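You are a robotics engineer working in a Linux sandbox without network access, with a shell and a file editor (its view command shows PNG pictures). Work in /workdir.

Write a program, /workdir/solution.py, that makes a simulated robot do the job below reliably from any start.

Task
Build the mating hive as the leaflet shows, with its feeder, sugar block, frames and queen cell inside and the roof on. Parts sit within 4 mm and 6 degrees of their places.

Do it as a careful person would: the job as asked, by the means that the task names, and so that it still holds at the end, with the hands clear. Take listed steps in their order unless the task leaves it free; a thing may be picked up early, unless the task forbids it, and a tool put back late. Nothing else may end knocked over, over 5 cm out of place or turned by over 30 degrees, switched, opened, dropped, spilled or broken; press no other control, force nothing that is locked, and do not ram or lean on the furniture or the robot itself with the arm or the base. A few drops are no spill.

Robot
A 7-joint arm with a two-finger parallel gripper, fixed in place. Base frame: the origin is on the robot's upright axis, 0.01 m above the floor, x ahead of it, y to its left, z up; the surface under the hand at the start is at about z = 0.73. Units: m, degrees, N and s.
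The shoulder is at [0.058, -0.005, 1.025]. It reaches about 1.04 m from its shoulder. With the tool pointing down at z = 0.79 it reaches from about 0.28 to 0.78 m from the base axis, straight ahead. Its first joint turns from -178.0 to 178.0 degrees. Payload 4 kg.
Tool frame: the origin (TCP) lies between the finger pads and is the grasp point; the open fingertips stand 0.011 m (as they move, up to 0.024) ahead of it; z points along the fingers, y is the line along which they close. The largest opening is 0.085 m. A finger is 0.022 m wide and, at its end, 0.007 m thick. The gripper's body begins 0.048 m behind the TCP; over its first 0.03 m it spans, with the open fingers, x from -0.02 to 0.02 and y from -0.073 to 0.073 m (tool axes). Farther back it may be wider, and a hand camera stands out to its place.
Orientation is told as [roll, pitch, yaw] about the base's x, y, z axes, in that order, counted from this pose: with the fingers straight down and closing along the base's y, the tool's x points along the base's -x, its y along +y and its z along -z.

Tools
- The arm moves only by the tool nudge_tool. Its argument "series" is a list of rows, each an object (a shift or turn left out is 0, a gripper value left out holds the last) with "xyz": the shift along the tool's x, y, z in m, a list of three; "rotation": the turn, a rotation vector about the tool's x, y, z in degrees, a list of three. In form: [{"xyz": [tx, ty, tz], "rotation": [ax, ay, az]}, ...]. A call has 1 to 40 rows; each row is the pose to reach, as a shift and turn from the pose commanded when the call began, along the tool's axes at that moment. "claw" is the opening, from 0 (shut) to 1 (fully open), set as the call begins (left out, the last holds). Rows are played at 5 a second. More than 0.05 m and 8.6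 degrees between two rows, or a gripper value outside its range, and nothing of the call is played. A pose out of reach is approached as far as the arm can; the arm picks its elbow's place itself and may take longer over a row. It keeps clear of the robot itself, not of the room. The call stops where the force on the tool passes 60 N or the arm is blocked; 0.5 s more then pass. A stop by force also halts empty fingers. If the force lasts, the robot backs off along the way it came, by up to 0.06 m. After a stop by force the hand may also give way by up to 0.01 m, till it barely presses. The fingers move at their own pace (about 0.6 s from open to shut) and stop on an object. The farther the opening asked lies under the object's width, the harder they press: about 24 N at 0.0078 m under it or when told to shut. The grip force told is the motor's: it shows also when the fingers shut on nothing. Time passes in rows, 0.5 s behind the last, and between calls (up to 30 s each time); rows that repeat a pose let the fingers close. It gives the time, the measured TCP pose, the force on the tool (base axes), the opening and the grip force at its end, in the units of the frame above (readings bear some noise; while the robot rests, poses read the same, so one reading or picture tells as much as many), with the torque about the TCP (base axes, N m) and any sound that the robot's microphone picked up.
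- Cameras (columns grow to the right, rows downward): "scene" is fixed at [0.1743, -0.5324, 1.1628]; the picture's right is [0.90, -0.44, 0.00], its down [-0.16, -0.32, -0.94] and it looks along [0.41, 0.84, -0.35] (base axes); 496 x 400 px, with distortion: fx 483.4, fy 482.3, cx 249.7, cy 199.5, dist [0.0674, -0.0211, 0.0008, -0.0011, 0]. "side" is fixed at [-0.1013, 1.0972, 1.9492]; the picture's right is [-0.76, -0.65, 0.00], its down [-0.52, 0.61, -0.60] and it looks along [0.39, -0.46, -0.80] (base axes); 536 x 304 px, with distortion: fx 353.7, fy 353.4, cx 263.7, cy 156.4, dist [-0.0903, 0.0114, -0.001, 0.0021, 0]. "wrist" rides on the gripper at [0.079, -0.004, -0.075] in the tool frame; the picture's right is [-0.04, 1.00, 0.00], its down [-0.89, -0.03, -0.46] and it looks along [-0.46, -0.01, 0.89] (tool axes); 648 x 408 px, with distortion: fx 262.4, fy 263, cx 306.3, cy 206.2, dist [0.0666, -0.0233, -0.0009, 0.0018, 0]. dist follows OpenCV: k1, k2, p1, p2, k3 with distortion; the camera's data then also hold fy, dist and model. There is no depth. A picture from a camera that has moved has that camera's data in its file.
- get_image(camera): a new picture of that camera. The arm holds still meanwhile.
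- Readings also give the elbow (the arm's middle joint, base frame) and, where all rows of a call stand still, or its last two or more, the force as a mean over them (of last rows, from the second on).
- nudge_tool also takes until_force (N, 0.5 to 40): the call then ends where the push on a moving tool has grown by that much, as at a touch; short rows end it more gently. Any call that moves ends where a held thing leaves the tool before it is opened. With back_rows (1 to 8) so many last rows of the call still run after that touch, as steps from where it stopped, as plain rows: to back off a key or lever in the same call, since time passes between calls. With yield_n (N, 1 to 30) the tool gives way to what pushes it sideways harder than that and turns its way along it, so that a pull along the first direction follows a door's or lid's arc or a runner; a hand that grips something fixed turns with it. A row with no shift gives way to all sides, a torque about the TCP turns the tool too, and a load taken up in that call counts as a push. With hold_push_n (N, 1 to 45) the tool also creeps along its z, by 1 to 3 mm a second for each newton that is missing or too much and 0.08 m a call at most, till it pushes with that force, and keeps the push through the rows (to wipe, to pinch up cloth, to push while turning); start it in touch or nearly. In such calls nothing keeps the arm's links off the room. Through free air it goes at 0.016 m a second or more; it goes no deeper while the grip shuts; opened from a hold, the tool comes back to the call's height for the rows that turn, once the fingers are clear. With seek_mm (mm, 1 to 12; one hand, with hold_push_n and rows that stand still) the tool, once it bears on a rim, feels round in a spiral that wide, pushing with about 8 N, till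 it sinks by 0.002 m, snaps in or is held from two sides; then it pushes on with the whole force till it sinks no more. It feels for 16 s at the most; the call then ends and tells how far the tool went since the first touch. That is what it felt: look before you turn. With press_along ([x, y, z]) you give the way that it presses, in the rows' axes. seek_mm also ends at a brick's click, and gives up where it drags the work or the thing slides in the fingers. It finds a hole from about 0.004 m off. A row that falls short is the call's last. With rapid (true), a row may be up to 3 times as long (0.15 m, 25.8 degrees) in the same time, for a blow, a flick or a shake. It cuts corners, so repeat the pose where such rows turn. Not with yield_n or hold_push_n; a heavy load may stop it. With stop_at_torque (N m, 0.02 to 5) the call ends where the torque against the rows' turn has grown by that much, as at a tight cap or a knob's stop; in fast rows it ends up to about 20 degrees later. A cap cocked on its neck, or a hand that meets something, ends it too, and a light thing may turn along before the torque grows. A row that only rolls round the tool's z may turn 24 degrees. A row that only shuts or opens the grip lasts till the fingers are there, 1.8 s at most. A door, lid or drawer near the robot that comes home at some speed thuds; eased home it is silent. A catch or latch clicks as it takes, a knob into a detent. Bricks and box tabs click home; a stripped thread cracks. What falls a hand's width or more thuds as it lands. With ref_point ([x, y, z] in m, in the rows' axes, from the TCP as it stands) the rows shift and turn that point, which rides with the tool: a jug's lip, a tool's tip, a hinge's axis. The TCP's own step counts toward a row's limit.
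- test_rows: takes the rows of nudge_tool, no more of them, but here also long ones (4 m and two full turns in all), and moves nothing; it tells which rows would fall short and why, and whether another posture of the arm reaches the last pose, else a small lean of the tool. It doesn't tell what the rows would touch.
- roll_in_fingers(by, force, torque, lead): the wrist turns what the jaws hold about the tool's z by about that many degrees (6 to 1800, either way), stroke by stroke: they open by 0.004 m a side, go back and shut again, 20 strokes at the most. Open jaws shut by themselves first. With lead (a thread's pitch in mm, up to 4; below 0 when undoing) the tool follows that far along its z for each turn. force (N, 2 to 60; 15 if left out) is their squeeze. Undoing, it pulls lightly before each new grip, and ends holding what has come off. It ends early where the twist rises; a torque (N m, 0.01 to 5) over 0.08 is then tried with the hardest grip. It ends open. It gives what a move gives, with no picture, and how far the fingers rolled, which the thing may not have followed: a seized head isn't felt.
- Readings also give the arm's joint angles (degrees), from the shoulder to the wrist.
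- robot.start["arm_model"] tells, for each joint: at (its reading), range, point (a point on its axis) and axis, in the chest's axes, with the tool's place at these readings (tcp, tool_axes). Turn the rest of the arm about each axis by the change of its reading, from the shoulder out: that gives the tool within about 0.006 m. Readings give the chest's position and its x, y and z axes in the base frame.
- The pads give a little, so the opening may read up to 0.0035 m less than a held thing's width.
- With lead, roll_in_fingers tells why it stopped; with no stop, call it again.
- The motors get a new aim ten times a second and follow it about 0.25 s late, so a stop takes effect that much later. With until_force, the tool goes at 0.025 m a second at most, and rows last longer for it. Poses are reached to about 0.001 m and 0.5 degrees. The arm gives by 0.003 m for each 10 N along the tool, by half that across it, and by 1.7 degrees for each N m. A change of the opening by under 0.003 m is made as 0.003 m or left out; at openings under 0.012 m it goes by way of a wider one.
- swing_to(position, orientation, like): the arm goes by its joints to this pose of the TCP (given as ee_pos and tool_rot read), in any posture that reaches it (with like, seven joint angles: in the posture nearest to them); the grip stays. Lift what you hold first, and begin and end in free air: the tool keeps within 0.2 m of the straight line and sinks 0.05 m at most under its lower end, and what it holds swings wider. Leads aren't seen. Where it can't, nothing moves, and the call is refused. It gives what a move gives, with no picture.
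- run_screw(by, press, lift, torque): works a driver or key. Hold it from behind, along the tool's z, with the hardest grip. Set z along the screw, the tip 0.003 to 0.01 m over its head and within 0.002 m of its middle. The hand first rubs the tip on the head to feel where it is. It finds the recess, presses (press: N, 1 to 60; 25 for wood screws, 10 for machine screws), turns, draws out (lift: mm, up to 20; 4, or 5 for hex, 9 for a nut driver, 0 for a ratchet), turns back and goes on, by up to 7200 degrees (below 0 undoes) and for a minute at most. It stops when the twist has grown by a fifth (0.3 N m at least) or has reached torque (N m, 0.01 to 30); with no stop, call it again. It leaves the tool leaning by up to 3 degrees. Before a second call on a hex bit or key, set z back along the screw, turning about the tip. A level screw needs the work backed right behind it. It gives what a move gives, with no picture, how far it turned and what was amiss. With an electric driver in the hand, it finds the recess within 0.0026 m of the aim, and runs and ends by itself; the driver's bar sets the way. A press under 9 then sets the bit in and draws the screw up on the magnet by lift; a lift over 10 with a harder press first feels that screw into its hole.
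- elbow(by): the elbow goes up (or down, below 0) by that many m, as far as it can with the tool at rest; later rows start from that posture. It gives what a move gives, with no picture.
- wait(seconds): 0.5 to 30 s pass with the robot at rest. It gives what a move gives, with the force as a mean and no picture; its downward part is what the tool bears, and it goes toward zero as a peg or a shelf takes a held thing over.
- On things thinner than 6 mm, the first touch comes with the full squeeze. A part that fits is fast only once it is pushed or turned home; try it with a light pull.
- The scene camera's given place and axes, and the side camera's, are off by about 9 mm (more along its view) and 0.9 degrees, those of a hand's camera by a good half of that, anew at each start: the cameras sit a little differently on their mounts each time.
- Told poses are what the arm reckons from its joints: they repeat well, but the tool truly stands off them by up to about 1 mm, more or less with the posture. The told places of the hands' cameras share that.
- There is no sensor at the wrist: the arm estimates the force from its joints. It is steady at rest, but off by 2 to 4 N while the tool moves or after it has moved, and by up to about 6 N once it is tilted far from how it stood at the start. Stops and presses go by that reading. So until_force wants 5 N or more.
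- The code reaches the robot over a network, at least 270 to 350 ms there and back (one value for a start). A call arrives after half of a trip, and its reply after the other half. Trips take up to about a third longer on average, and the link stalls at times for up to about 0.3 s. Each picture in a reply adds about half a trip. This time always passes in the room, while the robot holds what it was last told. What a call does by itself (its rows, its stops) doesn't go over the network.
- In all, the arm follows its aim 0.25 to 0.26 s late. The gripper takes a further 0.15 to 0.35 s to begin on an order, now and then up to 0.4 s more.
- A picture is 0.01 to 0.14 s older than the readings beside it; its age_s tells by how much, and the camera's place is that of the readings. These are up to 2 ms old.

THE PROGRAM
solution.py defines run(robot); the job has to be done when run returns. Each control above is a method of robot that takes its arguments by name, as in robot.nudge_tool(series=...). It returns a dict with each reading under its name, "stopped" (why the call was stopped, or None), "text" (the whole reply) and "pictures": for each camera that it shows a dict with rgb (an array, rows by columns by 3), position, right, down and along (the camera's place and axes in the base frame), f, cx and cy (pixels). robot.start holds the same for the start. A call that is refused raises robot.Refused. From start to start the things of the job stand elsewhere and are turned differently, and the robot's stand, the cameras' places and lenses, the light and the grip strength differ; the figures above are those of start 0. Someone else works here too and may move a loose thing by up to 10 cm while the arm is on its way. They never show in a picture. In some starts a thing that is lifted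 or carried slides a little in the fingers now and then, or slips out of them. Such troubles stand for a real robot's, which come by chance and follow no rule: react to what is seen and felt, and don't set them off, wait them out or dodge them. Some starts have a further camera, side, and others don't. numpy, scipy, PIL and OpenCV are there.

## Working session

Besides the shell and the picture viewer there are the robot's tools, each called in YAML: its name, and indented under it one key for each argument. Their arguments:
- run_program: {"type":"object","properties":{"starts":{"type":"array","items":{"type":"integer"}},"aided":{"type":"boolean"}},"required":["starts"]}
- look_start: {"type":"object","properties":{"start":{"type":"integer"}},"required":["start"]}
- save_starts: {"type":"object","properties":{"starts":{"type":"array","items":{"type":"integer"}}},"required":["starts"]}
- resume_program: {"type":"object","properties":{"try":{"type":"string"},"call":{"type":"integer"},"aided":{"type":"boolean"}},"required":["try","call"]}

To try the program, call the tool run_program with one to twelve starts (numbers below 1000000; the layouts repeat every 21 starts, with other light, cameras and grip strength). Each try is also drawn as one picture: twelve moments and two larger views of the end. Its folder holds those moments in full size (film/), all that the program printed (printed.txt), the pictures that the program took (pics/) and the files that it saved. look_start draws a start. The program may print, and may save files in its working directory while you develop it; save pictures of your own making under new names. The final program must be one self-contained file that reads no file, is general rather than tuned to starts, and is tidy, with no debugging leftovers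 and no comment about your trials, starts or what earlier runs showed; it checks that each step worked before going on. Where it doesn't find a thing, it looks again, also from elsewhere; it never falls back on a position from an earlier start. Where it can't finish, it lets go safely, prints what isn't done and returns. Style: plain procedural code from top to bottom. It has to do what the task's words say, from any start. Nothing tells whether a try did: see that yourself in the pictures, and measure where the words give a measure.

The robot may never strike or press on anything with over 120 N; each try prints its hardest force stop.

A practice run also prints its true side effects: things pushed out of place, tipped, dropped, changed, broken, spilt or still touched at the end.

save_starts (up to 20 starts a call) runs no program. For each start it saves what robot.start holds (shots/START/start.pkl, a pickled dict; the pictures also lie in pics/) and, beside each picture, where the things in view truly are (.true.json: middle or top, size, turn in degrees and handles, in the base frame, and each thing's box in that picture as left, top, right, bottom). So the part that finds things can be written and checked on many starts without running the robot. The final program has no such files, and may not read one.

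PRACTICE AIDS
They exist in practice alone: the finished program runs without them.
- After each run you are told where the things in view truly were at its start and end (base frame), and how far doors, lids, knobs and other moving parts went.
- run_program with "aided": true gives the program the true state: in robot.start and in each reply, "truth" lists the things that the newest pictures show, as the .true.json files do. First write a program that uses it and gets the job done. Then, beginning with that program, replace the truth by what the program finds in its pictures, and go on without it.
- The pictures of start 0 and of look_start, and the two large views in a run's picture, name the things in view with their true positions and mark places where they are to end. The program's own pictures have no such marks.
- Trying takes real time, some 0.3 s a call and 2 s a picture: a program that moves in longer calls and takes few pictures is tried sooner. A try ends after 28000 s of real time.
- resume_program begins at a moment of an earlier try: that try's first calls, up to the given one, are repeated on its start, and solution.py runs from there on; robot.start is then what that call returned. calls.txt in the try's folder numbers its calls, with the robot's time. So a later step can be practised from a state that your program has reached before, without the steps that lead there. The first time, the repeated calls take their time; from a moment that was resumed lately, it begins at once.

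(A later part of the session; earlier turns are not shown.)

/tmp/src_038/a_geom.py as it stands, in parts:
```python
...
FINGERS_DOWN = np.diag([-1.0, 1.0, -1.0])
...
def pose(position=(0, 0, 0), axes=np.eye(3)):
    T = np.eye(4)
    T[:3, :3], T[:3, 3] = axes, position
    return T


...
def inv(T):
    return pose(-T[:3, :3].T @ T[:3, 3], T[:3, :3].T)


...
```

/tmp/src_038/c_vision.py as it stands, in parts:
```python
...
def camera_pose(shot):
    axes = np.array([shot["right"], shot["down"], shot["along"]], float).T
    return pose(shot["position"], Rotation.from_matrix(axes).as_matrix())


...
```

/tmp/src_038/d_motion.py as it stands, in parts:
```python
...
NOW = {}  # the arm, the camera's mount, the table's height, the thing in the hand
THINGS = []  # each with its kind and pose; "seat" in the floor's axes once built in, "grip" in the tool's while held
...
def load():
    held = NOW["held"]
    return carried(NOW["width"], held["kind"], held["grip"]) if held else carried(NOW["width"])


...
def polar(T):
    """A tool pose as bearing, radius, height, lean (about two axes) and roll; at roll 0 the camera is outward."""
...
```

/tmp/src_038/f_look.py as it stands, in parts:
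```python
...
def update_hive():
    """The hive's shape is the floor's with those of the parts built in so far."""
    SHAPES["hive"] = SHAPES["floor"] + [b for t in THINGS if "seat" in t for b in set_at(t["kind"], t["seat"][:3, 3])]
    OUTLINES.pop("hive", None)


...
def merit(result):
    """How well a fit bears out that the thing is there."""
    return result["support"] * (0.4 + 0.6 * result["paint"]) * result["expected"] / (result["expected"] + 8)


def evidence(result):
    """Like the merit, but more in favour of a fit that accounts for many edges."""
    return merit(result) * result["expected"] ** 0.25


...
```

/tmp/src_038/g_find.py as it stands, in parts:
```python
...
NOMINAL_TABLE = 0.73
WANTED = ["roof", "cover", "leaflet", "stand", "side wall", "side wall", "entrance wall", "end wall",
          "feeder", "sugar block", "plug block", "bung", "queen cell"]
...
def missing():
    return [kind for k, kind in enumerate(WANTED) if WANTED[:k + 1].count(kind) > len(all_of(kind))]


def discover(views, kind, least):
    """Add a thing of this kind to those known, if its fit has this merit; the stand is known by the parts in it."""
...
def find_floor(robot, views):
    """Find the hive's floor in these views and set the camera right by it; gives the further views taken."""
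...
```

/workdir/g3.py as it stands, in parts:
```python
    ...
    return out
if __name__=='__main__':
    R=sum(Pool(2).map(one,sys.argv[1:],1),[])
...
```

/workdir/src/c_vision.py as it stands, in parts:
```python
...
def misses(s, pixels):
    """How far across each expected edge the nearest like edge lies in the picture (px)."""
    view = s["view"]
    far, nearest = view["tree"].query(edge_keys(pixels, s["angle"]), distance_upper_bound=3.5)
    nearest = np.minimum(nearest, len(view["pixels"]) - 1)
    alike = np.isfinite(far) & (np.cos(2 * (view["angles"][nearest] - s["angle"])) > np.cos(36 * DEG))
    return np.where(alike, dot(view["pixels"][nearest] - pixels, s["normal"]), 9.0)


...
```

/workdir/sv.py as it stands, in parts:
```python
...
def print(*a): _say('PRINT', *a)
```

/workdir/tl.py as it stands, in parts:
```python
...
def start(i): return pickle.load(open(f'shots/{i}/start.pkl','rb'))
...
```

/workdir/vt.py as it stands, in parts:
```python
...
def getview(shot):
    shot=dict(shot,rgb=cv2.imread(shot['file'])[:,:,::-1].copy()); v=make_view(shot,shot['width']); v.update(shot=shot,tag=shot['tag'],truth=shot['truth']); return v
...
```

run_program:
  starts: [164,165,166,167,168,169,170,171,172,173,174,175]

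```text
start 164: the program ran to its end; ended at 1035 s after 457 calls; force stops 0; side effects: none; picture: runs/038_start164/film.png
truly, at the start (base frame, m): hive floor middle [0.578, -0.234, 0.809], turned -111.0 degrees; notched hive wall middle [0.686, 0.109, 0.806], turned 93.0 degrees; notched hive wall middle [0.731, 0.112, 0.806], turned 93.0 degrees; entrance wall middle [0.572, 0.204, 0.806], turned -87.0 degrees; end wall middle [0.576, 0.124, 0.806], turned -87.0 degrees; comb frame middle [0.574, 0.164, 0.799], turned 93.0 degrees; comb frame middle [0.577, 0.084, 0.799], turned 93.0 degrees; comb frame middle [0.581, 0.004, 0.799], turned 93.0 degrees; queen excluder middle [0.579, 0.044, 0.799], turned -86.0 degrees; hive feeder middle [0.454, -0.17, 0.777], turned 141.0 degrees; sugar block middle [0.728, -0.294, 0.784], turned -128.0 degrees; inner cover middle [0.388, -0.444, 0.759], turned -113.0 degrees; queen cell middle [0.494, -0.088, 0.769], turned 101.0 degrees; feed hole bung middle [0.431, -0.038, 0.786], turned 152.0 degrees; hive roof middle [0.573, -0.537, 0.78], turned -110.0 degrees; plug block middle [0.428, -0.056, 0.765], turned 78.0 degrees
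truly, at the end (base frame, m): hive floor middle [0.577, -0.233, 0.809], turned -111.0 degrees; notched hive wall middle [0.628, -0.269, 0.814], turned -111.0 degrees; notched hive wall middle [0.515, -0.226, 0.814], turned -111.0 degrees; entrance wall middle [0.608, -0.15, 0.814], turned -111.0 degrees; end wall middle [0.534, -0.346, 0.814], turned -111.0 degrees; comb frame middle [0.598, -0.178, 0.819], turned 69.0 degrees; comb frame middle [0.585, -0.212, 0.819], turned 69.0 degrees; comb frame middle [0.573, -0.244, 0.819], turned 69.0 degrees; queen excluder middle [0.562, -0.274, 0.819], turned -110.0 degrees; hive feeder middle [0.545, -0.319, 0.793], turned -111.0 degrees; sugar block middle [0.545, -0.319, 0.804], turned -111.0 degrees; inner cover middle [0.571, -0.248, 0.875], turned -111.0 degrees; queen cell middle [0.592, -0.194, 0.863], turned 70.0 degrees; feed hole bung middle [0.546, -0.315, 0.874], turned 45.0 degrees; hive roof middle [0.571, -0.249, 0.888], turned -111.0 degrees; plug block middle [0.428, -0.056, 0.765], turned 78.0 degrees
The hive is built.

start 165: the program ran to its end; ended at 992 s after 442 calls; force stops 0; side effects: none; picture: runs/038_start165/film.png
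truly, at the start (base frame, m): hive floor middle [0.644, 0.052, 0.808], turned -166.0 degrees; notched hive wall middle [0.658, 0.451, 0.805], turned 107.0 degrees; notched hive wall middle [0.725, 0.46, 0.805], turned 109.0 degrees; entrance wall middle [0.536, 0.503, 0.805], turned 109.0 degrees; end wall middle [0.572, 0.43, 0.805], turned -71.0 degrees; comb frame middle [0.559, 0.468, 0.799], turned 109.0 degrees; comb frame middle [0.585, 0.392, 0.799], turned 109.0 degrees; comb frame middle [0.61, 0.316, 0.799], turned 109.0 degrees; queen excluder middle [0.598, 0.354, 0.799], turned 108.0 degrees; hive feeder middle [0.417, -0.005, 0.776], turned 178.0 degrees; sugar block middle [0.381, 0.268, 0.783], turned 8.0 degrees; inner cover middle [0.497, -0.211, 0.758], turned 109.0 degrees; queen cell middle [0.594, -0.097, 0.768], turned 47.0 degrees; feed hole bung middle [0.412, 0.177, 0.785], turned -75.0 degrees; hive roof middle [0.694, -0.228, 0.779], turned -93.0 degrees; plug block middle [0.422, 0.162, 0.764], turned 123.0 degrees
truly, at the end (base frame, m): hive floor middle [0.644, 0.052, 0.808], turned -166.0 degrees; notched hive wall middle [0.644, -0.01, 0.813], turned -166.0 degrees; notched hive wall middle [0.615, 0.105, 0.813], turned -166.0 degrees; entrance wall middle [0.731, 0.074, 0.813], turned 14.0 degrees; end wall middle [0.528, 0.021, 0.813], turned 14.0 degrees; comb frame middle [0.633, 0.048, 0.819], turned -166.0 degrees; comb frame middle [0.668, 0.058, 0.819], turned 14.0 degrees; comb frame middle [0.703, 0.067, 0.819], turned 14.0 degrees; queen excluder middle [0.603, 0.041, 0.819], turned 14.0 degrees; hive feeder middle [0.557, 0.029, 0.792], turned 14.0 degrees; sugar block middle [0.556, 0.029, 0.803], turned -165.0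 degrees; inner cover middle [0.629, 0.047, 0.874], turned -166.0 degrees; queen cell middle [0.685, 0.062, 0.862], turned 0.0 degrees; feed hole bung middle [0.56, 0.03, 0.873], turned 119.0 degrees; hive roof middle [0.627, 0.048, 0.887], turned -166.0 degrees; plug block middle [0.422, 0.162, 0.764], turned 123.0 degrees
The hive is built.

start 166: the program ran to its end; ended at 346 s after 124 calls; force stops 0; side effects: none; picture: runs/038_start166/film.png
truly, at the start (base frame, m): hive floor middle [0.74, -0.093, 0.807], turned 99.0 degrees; notched hive wall middle [0.815, 0.205, 0.804], turned 87.0 degrees; notched hive wall middle [0.86, 0.203, 0.804], turned 87.0 degrees; entrance wall middle [0.71, 0.31, 0.804], turned 87.0 degrees; end wall middle [0.706, 0.231, 0.804], turned 87.0 degrees; comb frame middle [0.708, 0.271, 0.798], turned 87.0 degrees; comb frame middle [0.704, 0.191, 0.798], turned 87.0 degrees; comb frame middle [0.7, 0.111, 0.798], turned 87.0 degrees; queen excluder middle [0.702, 0.151, 0.798], turned 87.0 degrees; hive feeder middle [0.597, -0.063, 0.775], turned -39.0 degrees; sugar block middle [0.564, 0.095, 0.782], turned -70.0 degrees; inner cover middle [0.483, -0.421, 0.757], turned -99.0 degrees; queen cell middle [0.453, -0.257, 0.767], turned -64.0 degrees; feed hole bung middle [0.546, -0.277, 0.784], turned 21.0 degrees; hive roof middle [0.714, -0.393, 0.778], turned -83.0 degrees
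truly, at the end (base frame, m): hive floor middle [0.74, -0.093, 0.807], turned 99.0 degrees; notched hive wall middle [0.815, 0.205, 0.804], turned 87.0 degrees; notched hive wall middle [0.86, 0.203, 0.804], turned 87.0 degrees; entrance wall middle [0.71, 0.31, 0.804], turned 87.0 degrees; end wall middle [0.706, 0.231, 0.804], turned 87.0 degrees; comb frame middle [0.708, 0.271, 0.798], turned 87.0 degrees; comb frame middle [0.704, 0.191, 0.798], turned 87.0 degrees; comb frame middle [0.7, 0.111, 0.798], turned 87.0 degrees; queen excluder middle [0.702, 0.151, 0.798], turned 87.0 degrees; hive feeder middle [0.727, -0.002, 0.791], turned 99.0 degrees; sugar block middle [0.727, -0.003, 0.802], turned -81.0 degrees; inner cover middle [0.483, -0.421, 0.757], turned -99.0 degrees; queen cell middle [0.453, -0.257, 0.767], turned -64.0 degrees; feed hole bung middle [0.546, -0.277, 0.784], turned 21.0 degrees; hive roof middle [0.714, -0.393, 0.778], turned -83.0 degrees; leaflet middle [1.015, -0.143, 0.879], turned -99.0 degrees
sugar block: the way to the sugar block isn't as it was; trying again
sugar block: something had been moved; trying again
sugar block: stopped in row 4: the held thing left the tool; the commanded pose is now the measured one; trying again
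Stopped: found no way to build in the end wall. Not built in: end wall, entrance wall, side wall, side wall, frame, frame, frame, excluder, cover, bung, queen cell, roof

start 167: the program ran to its end; ended at 1155 s after 536 calls; force stops 0; side effects: none; picture: runs/038_start167/film.png
truly, at the start (base frame, m): hive floor middle [0.619, -0.239, 0.808], turned -110.0 degrees; notched hive wall middle [0.753, 0.071, 0.805], turned 89.0 degrees; notched hive wall middle [0.798, 0.07, 0.805], turned 89.0 degrees; entrance wall middle [0.644, 0.094, 0.805], turned 89.0 degrees; end wall middle [0.646, 0.174, 0.805], turned 89.0 degrees; comb frame middle [0.645, 0.134, 0.798], turned 89.0 degrees; comb frame middle [0.643, 0.054, 0.798], turned 89.0 degrees; comb frame middle [0.641, -0.026, 0.798], turned 89.0 degrees; queen excluder middle [0.642, 0.014, 0.798], turned 89.0 degrees; hive feeder middle [0.418, -0.274, 0.776], turned -15.0 degrees; sugar block middle [0.453, -0.049, 0.783], turned -19.0 degrees; inner cover middle [0.416, -0.514, 0.758], turned -130.0 degrees; queen cell middle [0.734, -0.264, 0.768], turned -117.0 degrees; feed hole bung middle [0.507, -0.152, 0.785], turned -37.0 degrees; hive roof middle [0.644, -0.616, 0.779], turned -108.0 degrees; plug block middle [0.51, -0.135, 0.764], turned -100.0 degrees
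truly, at the end (base frame, m): hive floor middle [0.619, -0.238, 0.808], turned -110.0 degrees; notched hive wall middle [0.67, -0.273, 0.813], turned -110.0 degrees; notched hive wall middle [0.557, -0.232, 0.813], turned -110.0 degrees; entrance wall middle [0.65, -0.154, 0.813], turned 70.0 degrees; end wall middle [0.578, -0.351, 0.813], turned 70.0 degrees; comb frame middle [0.639, -0.182, 0.818], turned 70.0 degrees; comb frame middle [0.626, -0.215, 0.818], turned 70.0 degrees; comb frame middle [0.614, -0.249, 0.818], turned 70.0 degrees; queen excluder middle [0.603, -0.278, 0.818], turned 70.0 degrees; hive feeder middle [0.588, -0.324, 0.792], turned -110.0 degrees; sugar block middle [0.587, -0.324, 0.803], turned -110.0 degrees; inner cover middle [0.613, -0.252, 0.874], turned -110.0 degrees; queen cell middle [0.632, -0.199, 0.862], turned 13.0 degrees; feed hole bung middle [0.589, -0.32, 0.873], turned -148.0 degrees; hive roof middle [0.612, -0.251, 0.887], turned -110.0 degrees; plug block middle [0.51, -0.135, 0.764], turned -100.0 degrees
The hive is built.

start 168: the program ran to its end; ended at 1229 s after 536 calls; force stops 0; side effects: none; picture: runs/038_start168/film.png
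truly, at the start (base frame, m): hive floor middle [0.53, 0.476, 0.791], turned -89.0 degrees; notched hive wall middle [0.728, 0.09, 0.788], turned 114.0 degrees; notched hive wall middle [0.769, 0.109, 0.788], turned 114.0 degrees; entrance wall middle [0.619, 0.063, 0.788], turned 114.0 degrees; end wall middle [0.586, 0.136, 0.788], turned 114.0 degrees; comb frame middle [0.603, 0.099, 0.782], turned 114.0 degrees; comb frame middle [0.636, 0.026, 0.782], turned 114.0 degrees; comb frame middle [0.668, -0.046, 0.782], turned 114.0 degrees; queen excluder middle [0.652, -0.01, 0.782], turned 114.0 degrees; hive feeder middle [0.347, 0.539, 0.759], turned -75.0 degrees; sugar block middle [0.662, 0.258, 0.766], turned 103.0 degrees; inner cover middle [0.399, -0.005, 0.741], turned -77.0 degrees; queen cell middle [0.325, 0.349, 0.751], turned -125.0 degrees; feed hole bung middle [0.359, 0.242, 0.768], turned 13.0 degrees; hive roof middle [0.424, 0.788, 0.763], turned -142.0 degrees; hive parts stand middle [0.673, 0.065, 0.745], turned -66.0 degrees
truly, at the end (base frame, m): hive floor middle [0.529, 0.476, 0.791], turned -89.0 degrees; notched hive wall middle [0.589, 0.462, 0.796], turned -89.0 degrees; notched hive wall middle [0.469, 0.46, 0.796], turned -89.0 degrees; entrance wall middle [0.528, 0.566, 0.796], turned 91.0 degrees; end wall middle [0.532, 0.356, 0.796], turned 91.0 degrees; comb frame middle [0.529, 0.536, 0.802], turned 91.0 degrees; comb frame middle [0.529, 0.5, 0.802], turned 91.0 degrees; comb frame middle [0.53, 0.464, 0.802], turned 91.0 degrees; queen excluder middle [0.53, 0.433, 0.802], turned 91.0 degrees; hive feeder middle [0.531, 0.385, 0.775], turned 91.0 degrees; sugar block middle [0.53, 0.385, 0.786], turned 91.0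 degrees; inner cover middle [0.531, 0.461, 0.857], turned -89.0 degrees; queen cell middle [0.53, 0.518, 0.845], turned -65.0 degrees; feed hole bung middle [0.533, 0.389, 0.856], turned -76.0 degrees; hive roof middle [0.53, 0.461, 0.871], turned -89.0 degrees; plug block middle [0.364, 0.259, 0.747], turned -105.0 degrees
frame: stopped in row 12: the held thing left the tool; the commanded pose is now the measured one; trying again
frame: stopped in row 5: the held thing left the tool; the commanded pose is now the measured one; trying again
cover: stopped in row 9: the held thing left the tool; the commanded pose is now the measured one; trying again
The hive is built.

start 169: the program ran to its end; ended at 1097 s after 507 calls; force stops 0; side effects: none; picture: runs/038_start169/film.png
truly, at the start (base frame, m): hive floor middle [0.661, -0.024, 0.793], turned 46.0 degrees; notched hive wall middle [0.737, 0.261, 0.79], turned 70.0 degrees; notched hive wall middle [0.779, 0.246, 0.79], turned 70.0 degrees; entrance wall middle [0.64, 0.318, 0.79], turned 70.0 degrees; end wall middle [0.668, 0.393, 0.79], turned 70.0 degrees; comb frame middle [0.654, 0.356, 0.784], turned 70.0 degrees; comb frame middle [0.626, 0.281, 0.784], turned 70.0 degrees; comb frame middle [0.599, 0.206, 0.784], turned 70.0 degrees; queen excluder middle [0.613, 0.243, 0.784], turned 70.0 degrees; hive feeder middle [0.432, -0.117, 0.761], turned -146.0 degrees; sugar block middle [0.498, 0.152, 0.768], turned 157.0 degrees; inner cover middle [0.465, -0.305, 0.743], turned -79.0 degrees; queen cell middle [0.389, 0.097, 0.753], turned -112.0 degrees; feed hole bung middle [0.428, 0.013, 0.77], turned -57.0 degrees; hive roof middle [0.686, -0.321, 0.764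], turned -178.0 degrees; hive parts stand middle [0.68, 0.282, 0.747], turned -110.0 degrees
truly, at the end (base frame, m): hive floor middle [0.661, -0.023, 0.793], turned 46.0 degrees; notched hive wall middle [0.715, -0.054, 0.798], turned 46.0 degrees; notched hive wall middle [0.628, 0.03, 0.798], turned 46.0 degrees; entrance wall middle [0.599, -0.087, 0.798], turned -134.0 degrees; end wall middle [0.745, 0.064, 0.798], turned 46.0 degrees; comb frame middle [0.669, -0.015, 0.804], turned 46.0 degrees; comb frame middle [0.618, -0.064, 0.804], turned -134.0 degrees; comb frame middle [0.644, -0.039, 0.804], turned 46.0 degrees; queen excluder middle [0.692, 0.009, 0.804], turned 46.0 degrees; hive feeder middle [0.725, 0.043, 0.777], turned -134.0 degrees; sugar block middle [0.725, 0.043, 0.788], turned -134.0 degrees; inner cover middle [0.671, -0.011, 0.859], turned 46.0 degrees; queen cell middle [0.63, -0.052, 0.847], turned 174.0 degrees; feed hole bung middle [0.721, 0.04, 0.858], turned 18.0 degrees; hive roof middle [0.671, -0.012, 0.872], turned -134.0 degrees; hive parts stand middle [0.68, 0.282, 0.747], turned -110.0 degrees
excluder: the excluder doesn't go in; trying again
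The hive is built.

start 170: the program ran to its end; ended at 1044 s after 482 calls; force stops 0; side effects: none; picture: runs/038_start170/film.png
truly, at the start (base frame, m): hive floor middle [0.652, -0.083, 0.805], turned 83.0 degrees; notched hive wall middle [0.717, 0.19, 0.802], turned 83.0 degrees; notched hive wall middle [0.762, 0.184, 0.802], turned -96.0 degrees; entrance wall middle [0.611, 0.223, 0.802], turned 83.0 degrees; end wall middle [0.621, 0.302, 0.802], turned 83.0 degrees; comb frame middle [0.616, 0.263, 0.796], turned 83.0 degrees; comb frame middle [0.606, 0.183, 0.796], turned 83.0 degrees; comb frame middle [0.596, 0.104, 0.796], turned 83.0 degrees; queen excluder middle [0.601, 0.144, 0.796], turned -99.0 degrees; hive feeder middle [0.472, -0.057, 0.773], turned -103.0 degrees; sugar block middle [0.411, -0.135, 0.78], turned -2.0 degrees; inner cover middle [0.48, -0.406, 0.755], turned 92.0 degrees; queen cell middle [0.447, 0.046, 0.765], turned -39.0 degrees; feed hole bung middle [0.491, -0.254, 0.782], turned -103.0 degrees; hive roof middle [0.67, -0.463, 0.776], turned -81.0 degrees; plug block middle [0.488, -0.236, 0.761], turned -83.0 degrees
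truly, at the end (base frame, m): hive floor middle [0.652, -0.083, 0.805], turned 83.0 degrees; notched hive wall middle [0.713, -0.075, 0.81], turned 83.0 degrees; notched hive wall middle [0.594, -0.059, 0.81], turned 83.0 degrees; entrance wall middle [0.641, -0.171, 0.81], turned 83.0 degrees; end wall middle [0.667, 0.037, 0.81], turned 83.0 degrees; comb frame middle [0.644, -0.141, 0.816], turned 83.0 degrees; comb frame middle [0.649, -0.105, 0.816], turned 83.0 degrees; comb frame middle [0.653, -0.07, 0.816], turned 83.0 degrees; queen excluder middle [0.656, -0.039, 0.816], turned -97.0 degrees; hive feeder middle [0.663, 0.008, 0.789], turned -97.0 degrees; sugar block middle [0.662, 0.008, 0.8], turned -97.0 degrees; inner cover middle [0.654, -0.066, 0.871], turned 83.0 degrees; queen cell middle [0.647, -0.123, 0.859], turned -136.0 degrees; hive roof middle [0.655, -0.066, 0.884], turned -97.0 degrees; plug block middle [0.488, -0.236, 0.761], turned -83.0 degrees; leaflet middle [0.925, 0.019, 0.877], turned -84.0 degrees
The hive is built.

start 171: the program ran to its end; ended at 1158 s after 537 calls; force stops 0; side effects: none; picture: runs/038_start171/film.png
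truly, at the start (base frame, m): hive floor middle [0.639, 0.014, 0.794], turned -60.0 degrees; notched hive wall middle [0.63, 0.367, 0.791], turned 103.0 degrees; notched hive wall middle [0.673, 0.377, 0.791], turned 103.0 degrees; entrance wall middle [0.5, 0.439, 0.791], turned 103.0 degrees; end wall middle [0.518, 0.362, 0.791], turned 103.0 degrees; comb frame middle [0.509, 0.4, 0.785], turned 103.0 degrees; comb frame middle [0.527, 0.323, 0.785], turned 103.0 degrees; comb frame middle [0.545, 0.245, 0.785], turned 103.0 degrees; queen excluder middle [0.536, 0.284, 0.785], turned -79.0 degrees; hive feeder middle [0.443, -0.123, 0.762], turned -177.0 degrees; sugar block middle [0.448, 0.095, 0.769], turned 127.0 degrees; inner cover middle [0.518, -0.338, 0.744], turned 93.0 degrees; queen cell middle [0.436, -0.039, 0.754], turned -87.0 degrees; feed hole bung middle [0.516, -0.082, 0.771], turned -136.0 degrees; hive roof middle [0.706, -0.298, 0.765], turned -79.0 degrees; hive parts stand middle [0.571, 0.353, 0.748], turned -77.0 degrees
truly, at the end (base frame, m): hive floor middle [0.638, 0.014, 0.794], turned -60.0 degrees; notched hive wall middle [0.698, 0.031, 0.799], turned -60.0 degrees; notched hive wall middle [0.594, -0.029, 0.799], turned -60.0 degrees; entrance wall middle [0.594, 0.09, 0.799], turned 120.0 degrees; end wall middle [0.699, -0.09, 0.799], turned -60.0 degrees; comb frame middle [0.608, 0.066, 0.805], turned 120.0 degrees; comb frame middle [0.626, 0.035, 0.805], turned 120.0 degrees; comb frame middle [0.644, 0.003, 0.805], turned 120.0 degrees; queen excluder middle [0.659, -0.023, 0.805], turned -60.0 degrees; hive feeder middle [0.684, -0.065, 0.778], turned -60.0 degrees; sugar block middle [0.683, -0.065, 0.789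], turned 120.0 degrees; inner cover middle [0.645, 0.001, 0.86], turned -60.0 degrees; queen cell middle [0.616, 0.049, 0.848], turned 33.0 degrees; feed hole bung middle [0.682, -0.062, 0.859], turned 165.0 degrees; hive roof middle [0.646, 0.0, 0.873], turned 120.0 degrees; plug block middle [0.508, -0.066, 0.75], turned -65.0 degrees
sugar block: the way to the sugar block isn't as it was; trying again
sugar block: something had been moved; trying again
entrance wall: the entrance wall slipped out; trying again
The hive is built.

start 172: the program ran to its end; ended at 993 s after 445 calls; force stops 0; side effects: none; picture: runs/038_start172/film.png
truly, at the start (base frame, m): hive floor middle [0.623, 0.014, 0.807], turned -82.0 degrees; notched hive wall middle [0.536, 0.375, 0.804], turned 151.0 degrees; notched hive wall middle [0.539, 0.429, 0.804], turned 144.0 degrees; entrance wall middle [0.458, 0.32, 0.804], turned 147.0 degrees; end wall middle [0.392, 0.364, 0.804], turned 147.0 degrees; comb frame middle [0.425, 0.342, 0.798], turned 147.0 degrees; comb frame middle [0.492, 0.298, 0.798], turned 147.0 degrees; comb frame middle [0.559, 0.254, 0.798], turned 147.0 degrees; queen excluder middle [0.525, 0.276, 0.798], turned 147.0 degrees; hive feeder middle [0.512, -0.075, 0.775], turned 4.0 degrees; sugar block middle [0.727, 0.078, 0.782], turned -161.0 degrees; inner cover middle [0.518, -0.255, 0.757], turned 109.0 degrees; queen cell middle [0.449, -0.011, 0.767], turned -16.0 degrees; feed hole bung middle [0.438, 0.068, 0.784], turned 13.0 degrees; hive roof middle [0.763, -0.28, 0.779], turned 119.0 degrees; hive parts stand middle [0.503, 0.351, 0.761], turned -33.0 degrees
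truly, at the end (base frame, m): hive floor middle [0.623, 0.014, 0.807], turned -82.0 degrees; notched hive wall middle [0.566, -0.01, 0.812], turned -82.0 degrees; notched hive wall middle [0.685, 0.007, 0.812], turned -82.0 degrees; entrance wall middle [0.61, 0.102, 0.812], turned 98.0 degrees; end wall middle [0.641, -0.106, 0.812], turned 98.0 degrees; comb frame middle [0.615, 0.072, 0.818], turned 98.0 degrees; comb frame middle [0.625, 0.002, 0.818], turned 98.0 degrees; comb frame middle [0.621, 0.037, 0.818], turned 98.0 degrees; queen excluder middle [0.63, -0.029, 0.818], turned 98.0 degrees; hive feeder middle [0.637, -0.077, 0.791], turned 98.0 degrees; sugar block middle [0.638, -0.077, 0.802], turned 98.0 degrees; inner cover middle [0.626, -0.001, 0.873], turned -82.0 degrees; queen cell middle [0.618, 0.056, 0.861], turned 113.0 degrees; feed hole bung middle [0.637, -0.072, 0.872], turned -69.0 degrees; hive roof middle [0.626, -0.001, 0.887], turned -82.0 degrees; leaflet middle [0.889, 0.162, 0.879], turned -83.0 degrees
The hive is built.

start 173: the program ran to its end; ended at 1073 s after 498 calls; force stops 0; side effects: none; picture: runs/038_start173/film.png
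truly, at the start (base frame, m): hive floor middle [0.763, -0.026, 0.794], turned 90.0 degrees; notched hive wall middle [0.758, 0.356, 0.791], turned 110.0 degrees; notched hive wall middle [0.801, 0.372, 0.791], turned 110.0 degrees; entrance wall middle [0.621, 0.411, 0.791], turned 110.0 degrees; end wall middle [0.648, 0.336, 0.791], turned 110.0 degrees; comb frame middle [0.634, 0.374, 0.785], turned 110.0 degrees; comb frame middle [0.662, 0.299, 0.785], turned 110.0 degrees; comb frame middle [0.69, 0.224, 0.785], turned 110.0 degrees; queen excluder middle [0.676, 0.261, 0.785], turned 110.0 degrees; hive feeder middle [0.621, -0.137, 0.762], turned -173.0 degrees; sugar block middle [0.918, 0.173, 0.769], turned -121.0 degrees; inner cover middle [0.684, -0.333, 0.744], turned -95.0 degrees; queen cell middle [0.644, 0.134, 0.754], turned -137.0 degrees; feed hole bung middle [0.611, 0.07, 0.771], turned -71.0 degrees; hive roof middle [0.902, -0.371, 0.765], turned -98.0 degrees; plug block middle [0.593, 0.068, 0.75], turned 8.0 degrees
truly, at the end (base frame, m): hive floor middle [0.762, -0.026, 0.794], turned 90.0 degrees; notched hive wall middle [0.823, -0.011, 0.799], turned 90.0 degrees; notched hive wall middle [0.702, -0.011, 0.799], turned 90.0 degrees; entrance wall middle [0.763, -0.116, 0.799], turned 90.0 degrees; end wall middle [0.762, 0.094, 0.799], turned 90.0 degrees; comb frame middle [0.763, -0.086, 0.805], turned 90.0 degrees; comb frame middle [0.763, -0.015, 0.805], turned 90.0 degrees; comb frame middle [0.763, -0.05, 0.805], turned 90.0 degrees; queen excluder middle [0.762, 0.017, 0.805], turned 90.0 degrees; hive feeder middle [0.763, 0.065, 0.778], turned 90.0 degrees; sugar block middle [0.762, 0.066, 0.789], turned -90.0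 degrees; inner cover middle [0.763, -0.011, 0.86], turned 90.0 degrees; queen cell middle [0.763, -0.069, 0.848], turned -107.0 degrees; feed hole bung middle [0.764, 0.061, 0.859], turned -72.0 degrees; hive roof middle [0.762, -0.012, 0.874], turned -90.0 degrees; plug block middle [0.593, 0.068, 0.75], turned 8.0 degrees
cover: the way to the cover isn't as it was; trying again
cover: something had been moved; trying again
The hive is built.

start 174: the program ran to its end; ended at 1073 s after 477 calls; force stops 0; side effects: none; picture: runs/038_start174/film.png
truly, at the start (base frame, m): hive floor middle [0.409, 0.405, 0.804], turned -25.0 degrees; notched hive wall middle [0.198, 0.643, 0.801], turned 145.0 degrees; notched hive wall middle [0.224, 0.68, 0.801], turned 145.0 degrees; entrance wall middle [0.053, 0.609, 0.801], turned -35.0 degrees; end wall middle [0.119, 0.564, 0.801], turned -35.0 degrees; comb frame middle [0.086, 0.586, 0.795], turned 145.0 degrees; comb frame middle [0.152, 0.541, 0.795], turned 145.0 degrees; comb frame middle [0.218, 0.495, 0.795], turned 145.0 degrees; queen excluder middle [0.185, 0.518, 0.795], turned 145.0 degrees; hive feeder middle [0.46, 0.522, 0.772], turned 66.0 degrees; sugar block middle [0.234, 0.307, 0.779], turned 127.0 degrees; inner cover middle [0.597, 0.108, 0.754], turned -32.0 degrees; queen cell middle [0.636, 0.487, 0.764], turned -89.0 degrees; feed hole bung middle [0.382, 0.204, 0.781], turned -139.0 degrees; hive roof middle [0.822, 0.279, 0.775], turned 70.0 degrees; plug block middle [0.37, 0.217, 0.76], turned -47.0 degrees
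truly, at the end (base frame, m): hive floor middle [0.409, 0.405, 0.804], turned -25.0 degrees; notched hive wall middle [0.449, 0.452, 0.809], turned -25.0 degrees; notched hive wall middle [0.397, 0.344, 0.809], turned -25.0 degrees; entrance wall middle [0.329, 0.443, 0.809], turned -25.0 degrees; end wall middle [0.519, 0.353, 0.809], turned -25.0 degrees; comb frame middle [0.355, 0.43, 0.815], turned 155.0 degrees; comb frame middle [0.388, 0.415, 0.815], turned 155.0 degrees; comb frame middle [0.42, 0.4, 0.815], turned 154.0 degrees; queen excluder middle [0.449, 0.386, 0.815], turned 155.0 degrees; hive feeder middle [0.493, 0.367, 0.788], turned 155.0 degrees; sugar block middle [0.492, 0.366, 0.799], turned 155.0 degrees; inner cover middle [0.424, 0.399, 0.87], turned -25.0 degrees; queen cell middle [0.373, 0.423, 0.858], turned -174.0 degrees; feed hole bung middle [0.489, 0.368, 0.869], turned -135.0 degrees; hive roof middle [0.424, 0.398, 0.883], turned 155.0 degrees; plug block middle [0.37, 0.217, 0.76], turned -47.0 degrees
frame: stopped in row 5: the held thing left the tool; the commanded pose is now the measured one; trying again
The hive is built.

start 175: the program ran to its end; ended at 1091 s after 501 calls; force stops 0; side effects: none; picture: runs/038_start175/film.png
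truly, at the start (base frame, m): hive floor middle [0.709, -0.097, 0.793], turned -105.0 degrees; notched hive wall middle [0.803, 0.211, 0.79], turned 79.0 degrees; notched hive wall middle [0.847, 0.202, 0.79], turned 79.0 degrees; entrance wall middle [0.699, 0.252, 0.79], turned 79.0 degrees; end wall middle [0.707, 0.332, 0.79], turned 79.0 degrees; comb frame middle [0.706, 0.291, 0.784], turned 79.0 degrees; comb frame middle [0.691, 0.212, 0.784], turned 79.0 degrees; comb frame middle [0.676, 0.134, 0.784], turned 79.0 degrees; queen excluder middle [0.683, 0.173, 0.784], turned -100.0 degrees; hive feeder middle [0.512, 0.187, 0.761], turned 145.0 degrees; sugar block middle [0.441, -0.003, 0.768], turned -120.0 degrees; inner cover middle [0.45, -0.351, 0.743], turned -89.0 degrees; queen cell middle [0.339, -0.321, 0.753], turned 92.0 degrees; feed hole bung middle [0.433, -0.174, 0.77], turned 62.0 degrees; hive roof middle [0.631, -0.44, 0.765], turned 72.0 degrees; hive parts stand middle [0.744, 0.222, 0.747], turned -101.0 degrees
truly, at the end (base frame, m): hive floor middle [0.709, -0.097, 0.793], turned -105.0 degrees; notched hive wall middle [0.648, -0.096, 0.798], turned -105.0 degrees; notched hive wall middle [0.764, -0.128, 0.798], turned -105.0 degrees; entrance wall middle [0.732, -0.011, 0.798], turned 75.0 degrees; end wall middle [0.678, -0.214, 0.798], turned 75.0 degrees; comb frame middle [0.707, -0.109, 0.804], turned 75.0 degrees; comb frame middle [0.725, -0.04, 0.804], turned 76.0 degrees; comb frame middle [0.716, -0.074, 0.804], turned 75.0 degrees; queen excluder middle [0.699, -0.139, 0.804], turned -105.0 degrees; hive feeder middle [0.687, -0.186, 0.777], turned 75.0 degrees; sugar block middle [0.687, -0.185, 0.788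], turned -105.0 degrees; inner cover middle [0.706, -0.113, 0.859], turned -105.0 degrees; queen cell middle [0.721, -0.057, 0.847], turned 137.0 degrees; feed hole bung middle [0.688, -0.183, 0.858], turned -42.0 degrees; hive roof middle [0.706, -0.112, 0.873], turned 75.0 degrees; plug block middle [0.442, -0.158, 0.749], turned -122.0 degrees
The hive is built.
```

```bash
cd /workdir && cat cp.py; ls runs/038_start166/pics | grep -c png; ls runs/038_start166/pics | head -8; cat runs/038_start166/pics/$(ls runs/038_start166/pics | grep wrist.json | sed -n 3p)
```

```text
from vt import *
import json
d=sys.argv[1]; F=sorted(glob.glob(d+'/pics/*_wrist.json'),key=lambda f:int(f.split('/')[-1].split('_')[0]))
L=pickle.load(open(sys.argv[2]+'/log.pkl','rb')); st=L[0][2]
M=inv(pose(st['ee_pos'],Rotation.from_euler('xyz',st['tool_rot'],degrees=True).as_matrix()@FINGERS_DOWN))@camera_pose(st['pictures']['wrist'])
for f in F[-int(sys.argv[3]):]:
    T=camera_pose(json.load(open(f)))@inv(M); print(f.split('/')[-1][:3],(polar(T)*[57.3,1e3,1e3,57.3,57.3,57.3]).round().astype(int),(np.array(posture(T))*[1e3,57.3,57.3,100]).round().astype(int),strain(T).round(2))
46
000_scene.json
000_scene.png
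000_side.json
000_side.png
000_wrist.json
000_wrist.png
006_wrist.json
006_wrist.png
{"position": [0.5798, -0.4223, 1.1489], "right": [-0.7192, -0.6913, 0.0684], "down": [-0.6843, 0.7221, 0.1025], "along": [-0.1203, 0.0269, -0.9924], "f": 240.8, "cx": 320.6, "cy": 202.5, "fy": 240.1, "dist": [0.0275, -0.0032, -0.0001, -0.0004, 0], "model": "radial", "age_s": 0.047}
```

View /workdir/runs/038_start166/film.png

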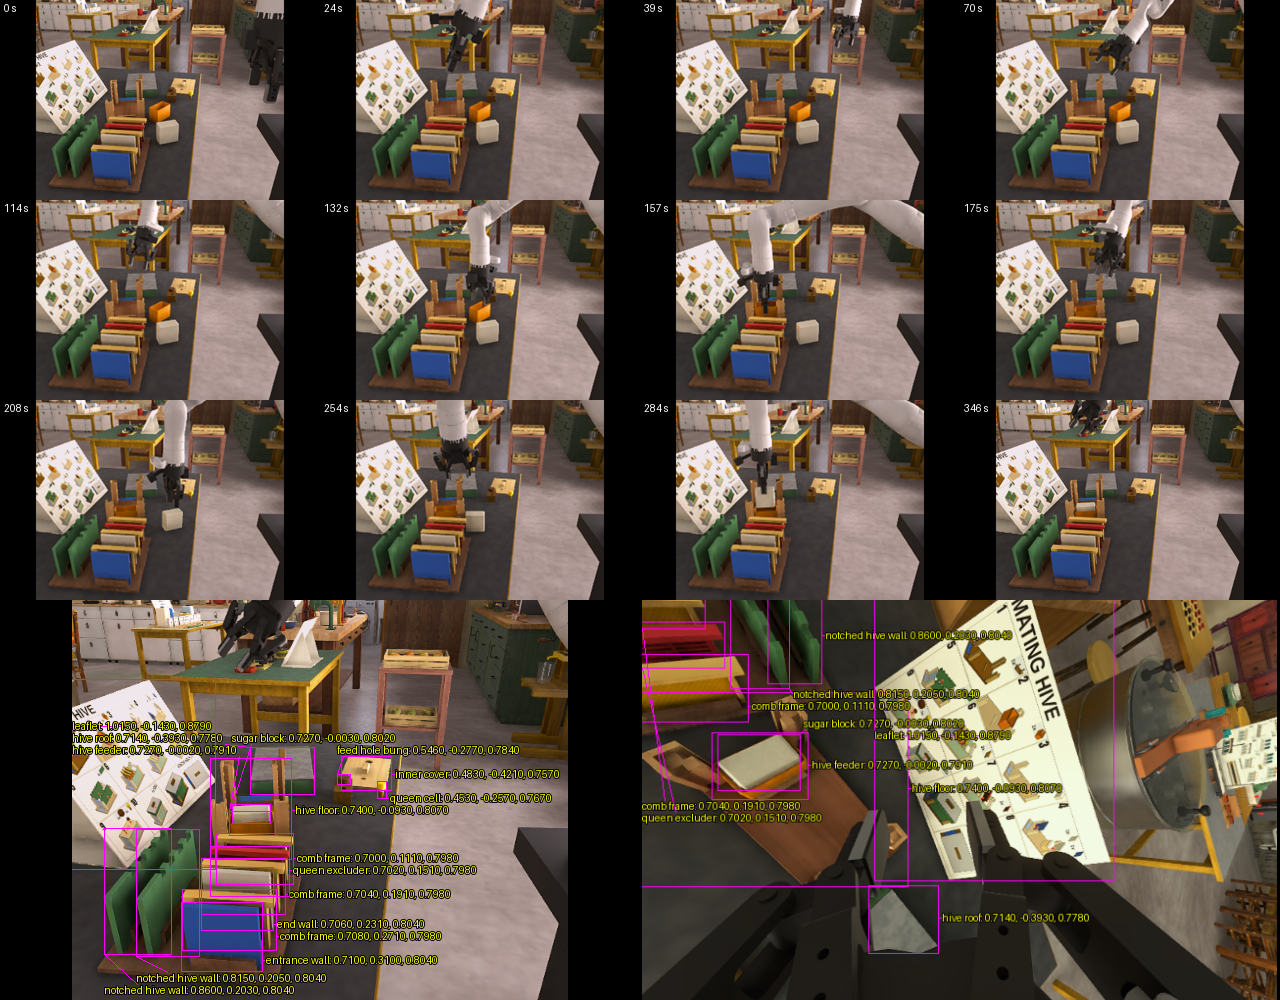

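```bash
cd /workdir && cat > rp.py <<'E'
"""replay the first survey of any run from its saved pictures"""
from vt import *
import vt, json
def shots(d):
    F=sorted(glob.glob(d+'/pics/*_wrist.json'),key=lambda f:int(f.split('/')[-1].split('_')[0]))
    return [dict(json.load(open(f)),file=f[:-4]+'png',tag=None,truth=None,width=0.085) for f in F]
def replay(d,mount=None):
    S=shots(d); st=int(d.split('start')[1]); s0=tl.start(st%21)
    C=camera_pose(S[0]); T0=pose(s0['ee_pos'],Rotation.from_euler('xyz',s0['tool_rot'],degrees=True).as_matrix()@FINGERS_DOWN)
    try: s0=pickle.load(open(d+'/log.pkl','rb'))[0][2]
    except Exception: s0=tl.start(st)
    T0=pose(s0['ee_pos'],Rotation.from_euler('xyz',s0['tool_rot'],degrees=True).as_matrix()@FINGERS_DOWN)
    THINGS.clear(); NOW.update({'held':None,'eye fix':np.eye(4),'table':NOMINAL_TABLE,'mount':inv(T0)@C})
    scene=s0['pictures']['scene']; middle = scene["position"] + np.array(scene["along"]) * (0.8 - scene["position"][2]) / scene["along"][2]
    NOW["bearing"] = polar(pose(middle))[0]; update_hive()
    V=[getview(s) for s in S[1:14]]
    vt.look_around=lambda *a: V[8:]
    find_floor(None,V[:8]); return V,S
if __name__=='__main__':
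    def tr(w,*a):
        if w=='guesses':
            print(a[0]['kind'],*['| %s %.2f/%d/%.2f m%.2f'%((r['pose'][:3,3]*1e3).round(),r['support'],r['expected'],r['paint'],merit(r)) for r in sorted(a[1],key=lambda r:-evidence(r))[:3]])
    vt.trace=tr
    V,S=replay(sys.argv[1])
    for k in WANTED: discover(V,k,0.52)
    print(missing())
E
```

```text
(no output)
```

save_starts:
  starts: [154,155,156,158,159,160,161,162,163,164,165,166,167,168,169,170,171,172,173,174]

```text
shots/154: start.pkl, pics/000_scene.true.json, pics/000_wrist.true.json, pics/000_side.true.json
shots/155: start.pkl, pics/000_scene.true.json, pics/000_wrist.true.json, pics/000_side.true.json
shots/156: start.pkl, pics/000_scene.true.json, pics/000_wrist.true.json, pics/000_side.true.json
shots/158: start.pkl, pics/000_scene.true.json, pics/000_wrist.true.json, pics/000_side.true.json
shots/159: start.pkl, pics/000_scene.true.json, pics/000_wrist.true.json, pics/000_side.true.json
shots/160: start.pkl, pics/000_scene.true.json, pics/000_wrist.true.json, pics/000_side.true.json
shots/161: start.pkl, pics/000_scene.true.json, pics/000_wrist.true.json, pics/000_side.true.json
shots/162: start.pkl, pics/000_scene.true.json, pics/000_wrist.true.json, pics/000_side.true.json
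shots/163: start.pkl, pics/000_scene.true.json, pics/000_wrist.true.json, pics/000_side.true.json
shots/164: start.pkl, pics/000_scene.true.json, pics/000_wrist.true.json, pics/000_side.true.json
shots/165: start.pkl, pics/000_scene.true.json, pics/000_wrist.true.json, pics/000_side.true.json
shots/166: start.pkl, pics/000_scene.true.json, pics/000_wrist.true.json, pics/000_side.true.json
shots/167: start.pkl, pics/000_scene.true.json, pics/000_wrist.true.json, pics/000_side.true.json
shots/168: start.pkl, pics/000_scene.true.json, pics/000_wrist.true.json, pics/000_side.true.json
shots/169: start.pkl, pics/000_scene.true.json, pics/000_wrist.true.json, pics/000_side.true.json
shots/170: start.pkl, pics/000_scene.true.json, pics/000_wrist.true.json, pics/000_side.true.json
shots/171: start.pkl, pics/000_scene.true.json, pics/000_wrist.true.json, pics/000_side.true.json
shots/172: start.pkl, pics/000_scene.true.json, pics/000_wrist.true.json, pics/000_side.true.json
shots/173: start.pkl, pics/000_scene.true.json, pics/000_wrist.true.json, pics/000_side.true.json
shots/174: start.pkl, pics/000_scene.true.json, pics/000_wrist.true.json, pics/000_side.true.json
```

```bash
cd /workdir && time python rp.py runs/038_start166 | cut -c1-200; grep -c image runs/038_start166/calls.txt; awk '{printf "%s ", ($4=="get_image"?"P" $1:"")}' runs/038_start166/calls.txt | tr -s ' '
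```

```text
roof | [ 714. -395.  747.] 0.96/660/0.91 m0.90 | [   2. -780.  746.] 0.28/226/0.81 m0.24 | [ 521. -570.  744.] 0.14/597/0.67 m0.11
cover | [ 483. -423.  746.] 0.91/857/0.98 m0.89 | [ 483. -423.  746.] 0.76/841/0.94 m0.72 | [ 104. -640.  746.] 0.26/438/0.78 m0.22
leaflet | [ 994. -141.  879.] 0.95/678/0.98 m0.93 | [ 979. -251.  877.] 0.71/619/0.75 m0.60 | [1157. -200.  879.] 0.61/272/0.90 m0.56
full stand | [756. 206. 746.] 0.83/3757/0.95 m0.80 | [730. 208. 745.] 0.46/3917/0.72 m0.38 | [720. 208. 745.] 0.44/3977/0.65 m0.34
side wall | [816. 203. 754.] 0.87/289/0.99 m0.84 | [861. 201. 754.] 0.83/348/0.99 m0.80 | [861. 201. 754.] 0.82/348/0.99 m0.80
side wall | [861. 201. 754.] 0.85/327/0.99 m0.83 | [861. 201. 754.] 0.85/328/0.99 m0.82 | [861. 201. 754.] 0.63/320/0.85 m0.56
entrance wall | [711. 309. 754.] 0.84/121/1.00 m0.79 | [711. 309. 754.] 0.84/121/1.00 m0.79 | [711. 309. 754.] 0.84/121/1.00 m0.79
end wall | [707. 229. 754.] 0.86/155/0.60 m0.62 | [707. 229. 754.] 0.86/155/0.60 m0.62 | [707. 229. 754.] 0.85/154/0.60 m0.62
feeder | [598. -65. 746.] 0.91/693/0.96 m0.88 | [726. -13. 761.] 0.18/870/0.69 m0.15 | [ 546. -264.  746.] 0.26/480/0.27 m0.14
sugar block | [565.  94. 745.] 0.99/343/0.98 m0.95 | [717. -20. 768.] 0.27/549/0.03 m0.11
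plug block | [ 547. -261.  746.] 0.88/337/0.53 m0.61 | [ 107. -678.  746.] 0.28/176/0.81 m0.24 | [  98. -677.  746.] 0.27/175/0.80 m0.23
bung | [ 546. -279.  774.] 0.65/148/1.00 m0.62 | [652. 200. 762.] 0.45/151/0.97 m0.42 | [626. 210. 763.] 0.37/204/0.89 m0.34
queen cell | [ 453. -259.  745.] 0.70/130/1.00 m0.66 | [ 746. -133.  841.] 0.09/400/0.03 m0.04
[]
43
 P5 P7 P9 P11 P13 P15 P17 P19 P22 P24 P27 P29 P32 P36 P39 P42 P45 P48 P52 P54 P58 P60 P63 P66 P70 P73 P76 P79 P85 P87 P90 P93 P96 P99 P102 P105 P108 P110 P115 P118 P120 P122 P124 
real	1m23.905s
user	1m18.365s
sys	0m4.902s
```

```bash
cd /workdir && cat > /tmp/a.py <<'E'
import sys; sys.path.insert(0,'/workdir')
from rp import *
S=shots('runs/038_start166')
I=[]
for s in S[20:]:
    im=cv2.resize(cv2.imread(s['file']),(324,204),interpolation=cv2.INTER_AREA); cv2.putText(im,s['file'].split('/')[-1][:3],(3,14),0,0.5,(0,255,255),1); I.append(im)
while len(I)%4: I.append(I[0]*0)
cv2.imwrite('v/a.png',np.vstack([np.hstack(I[i:i+4]) for i in range(0,len(I),4)]))
E
python /tmp/a.py
```

```text
(no output)
```

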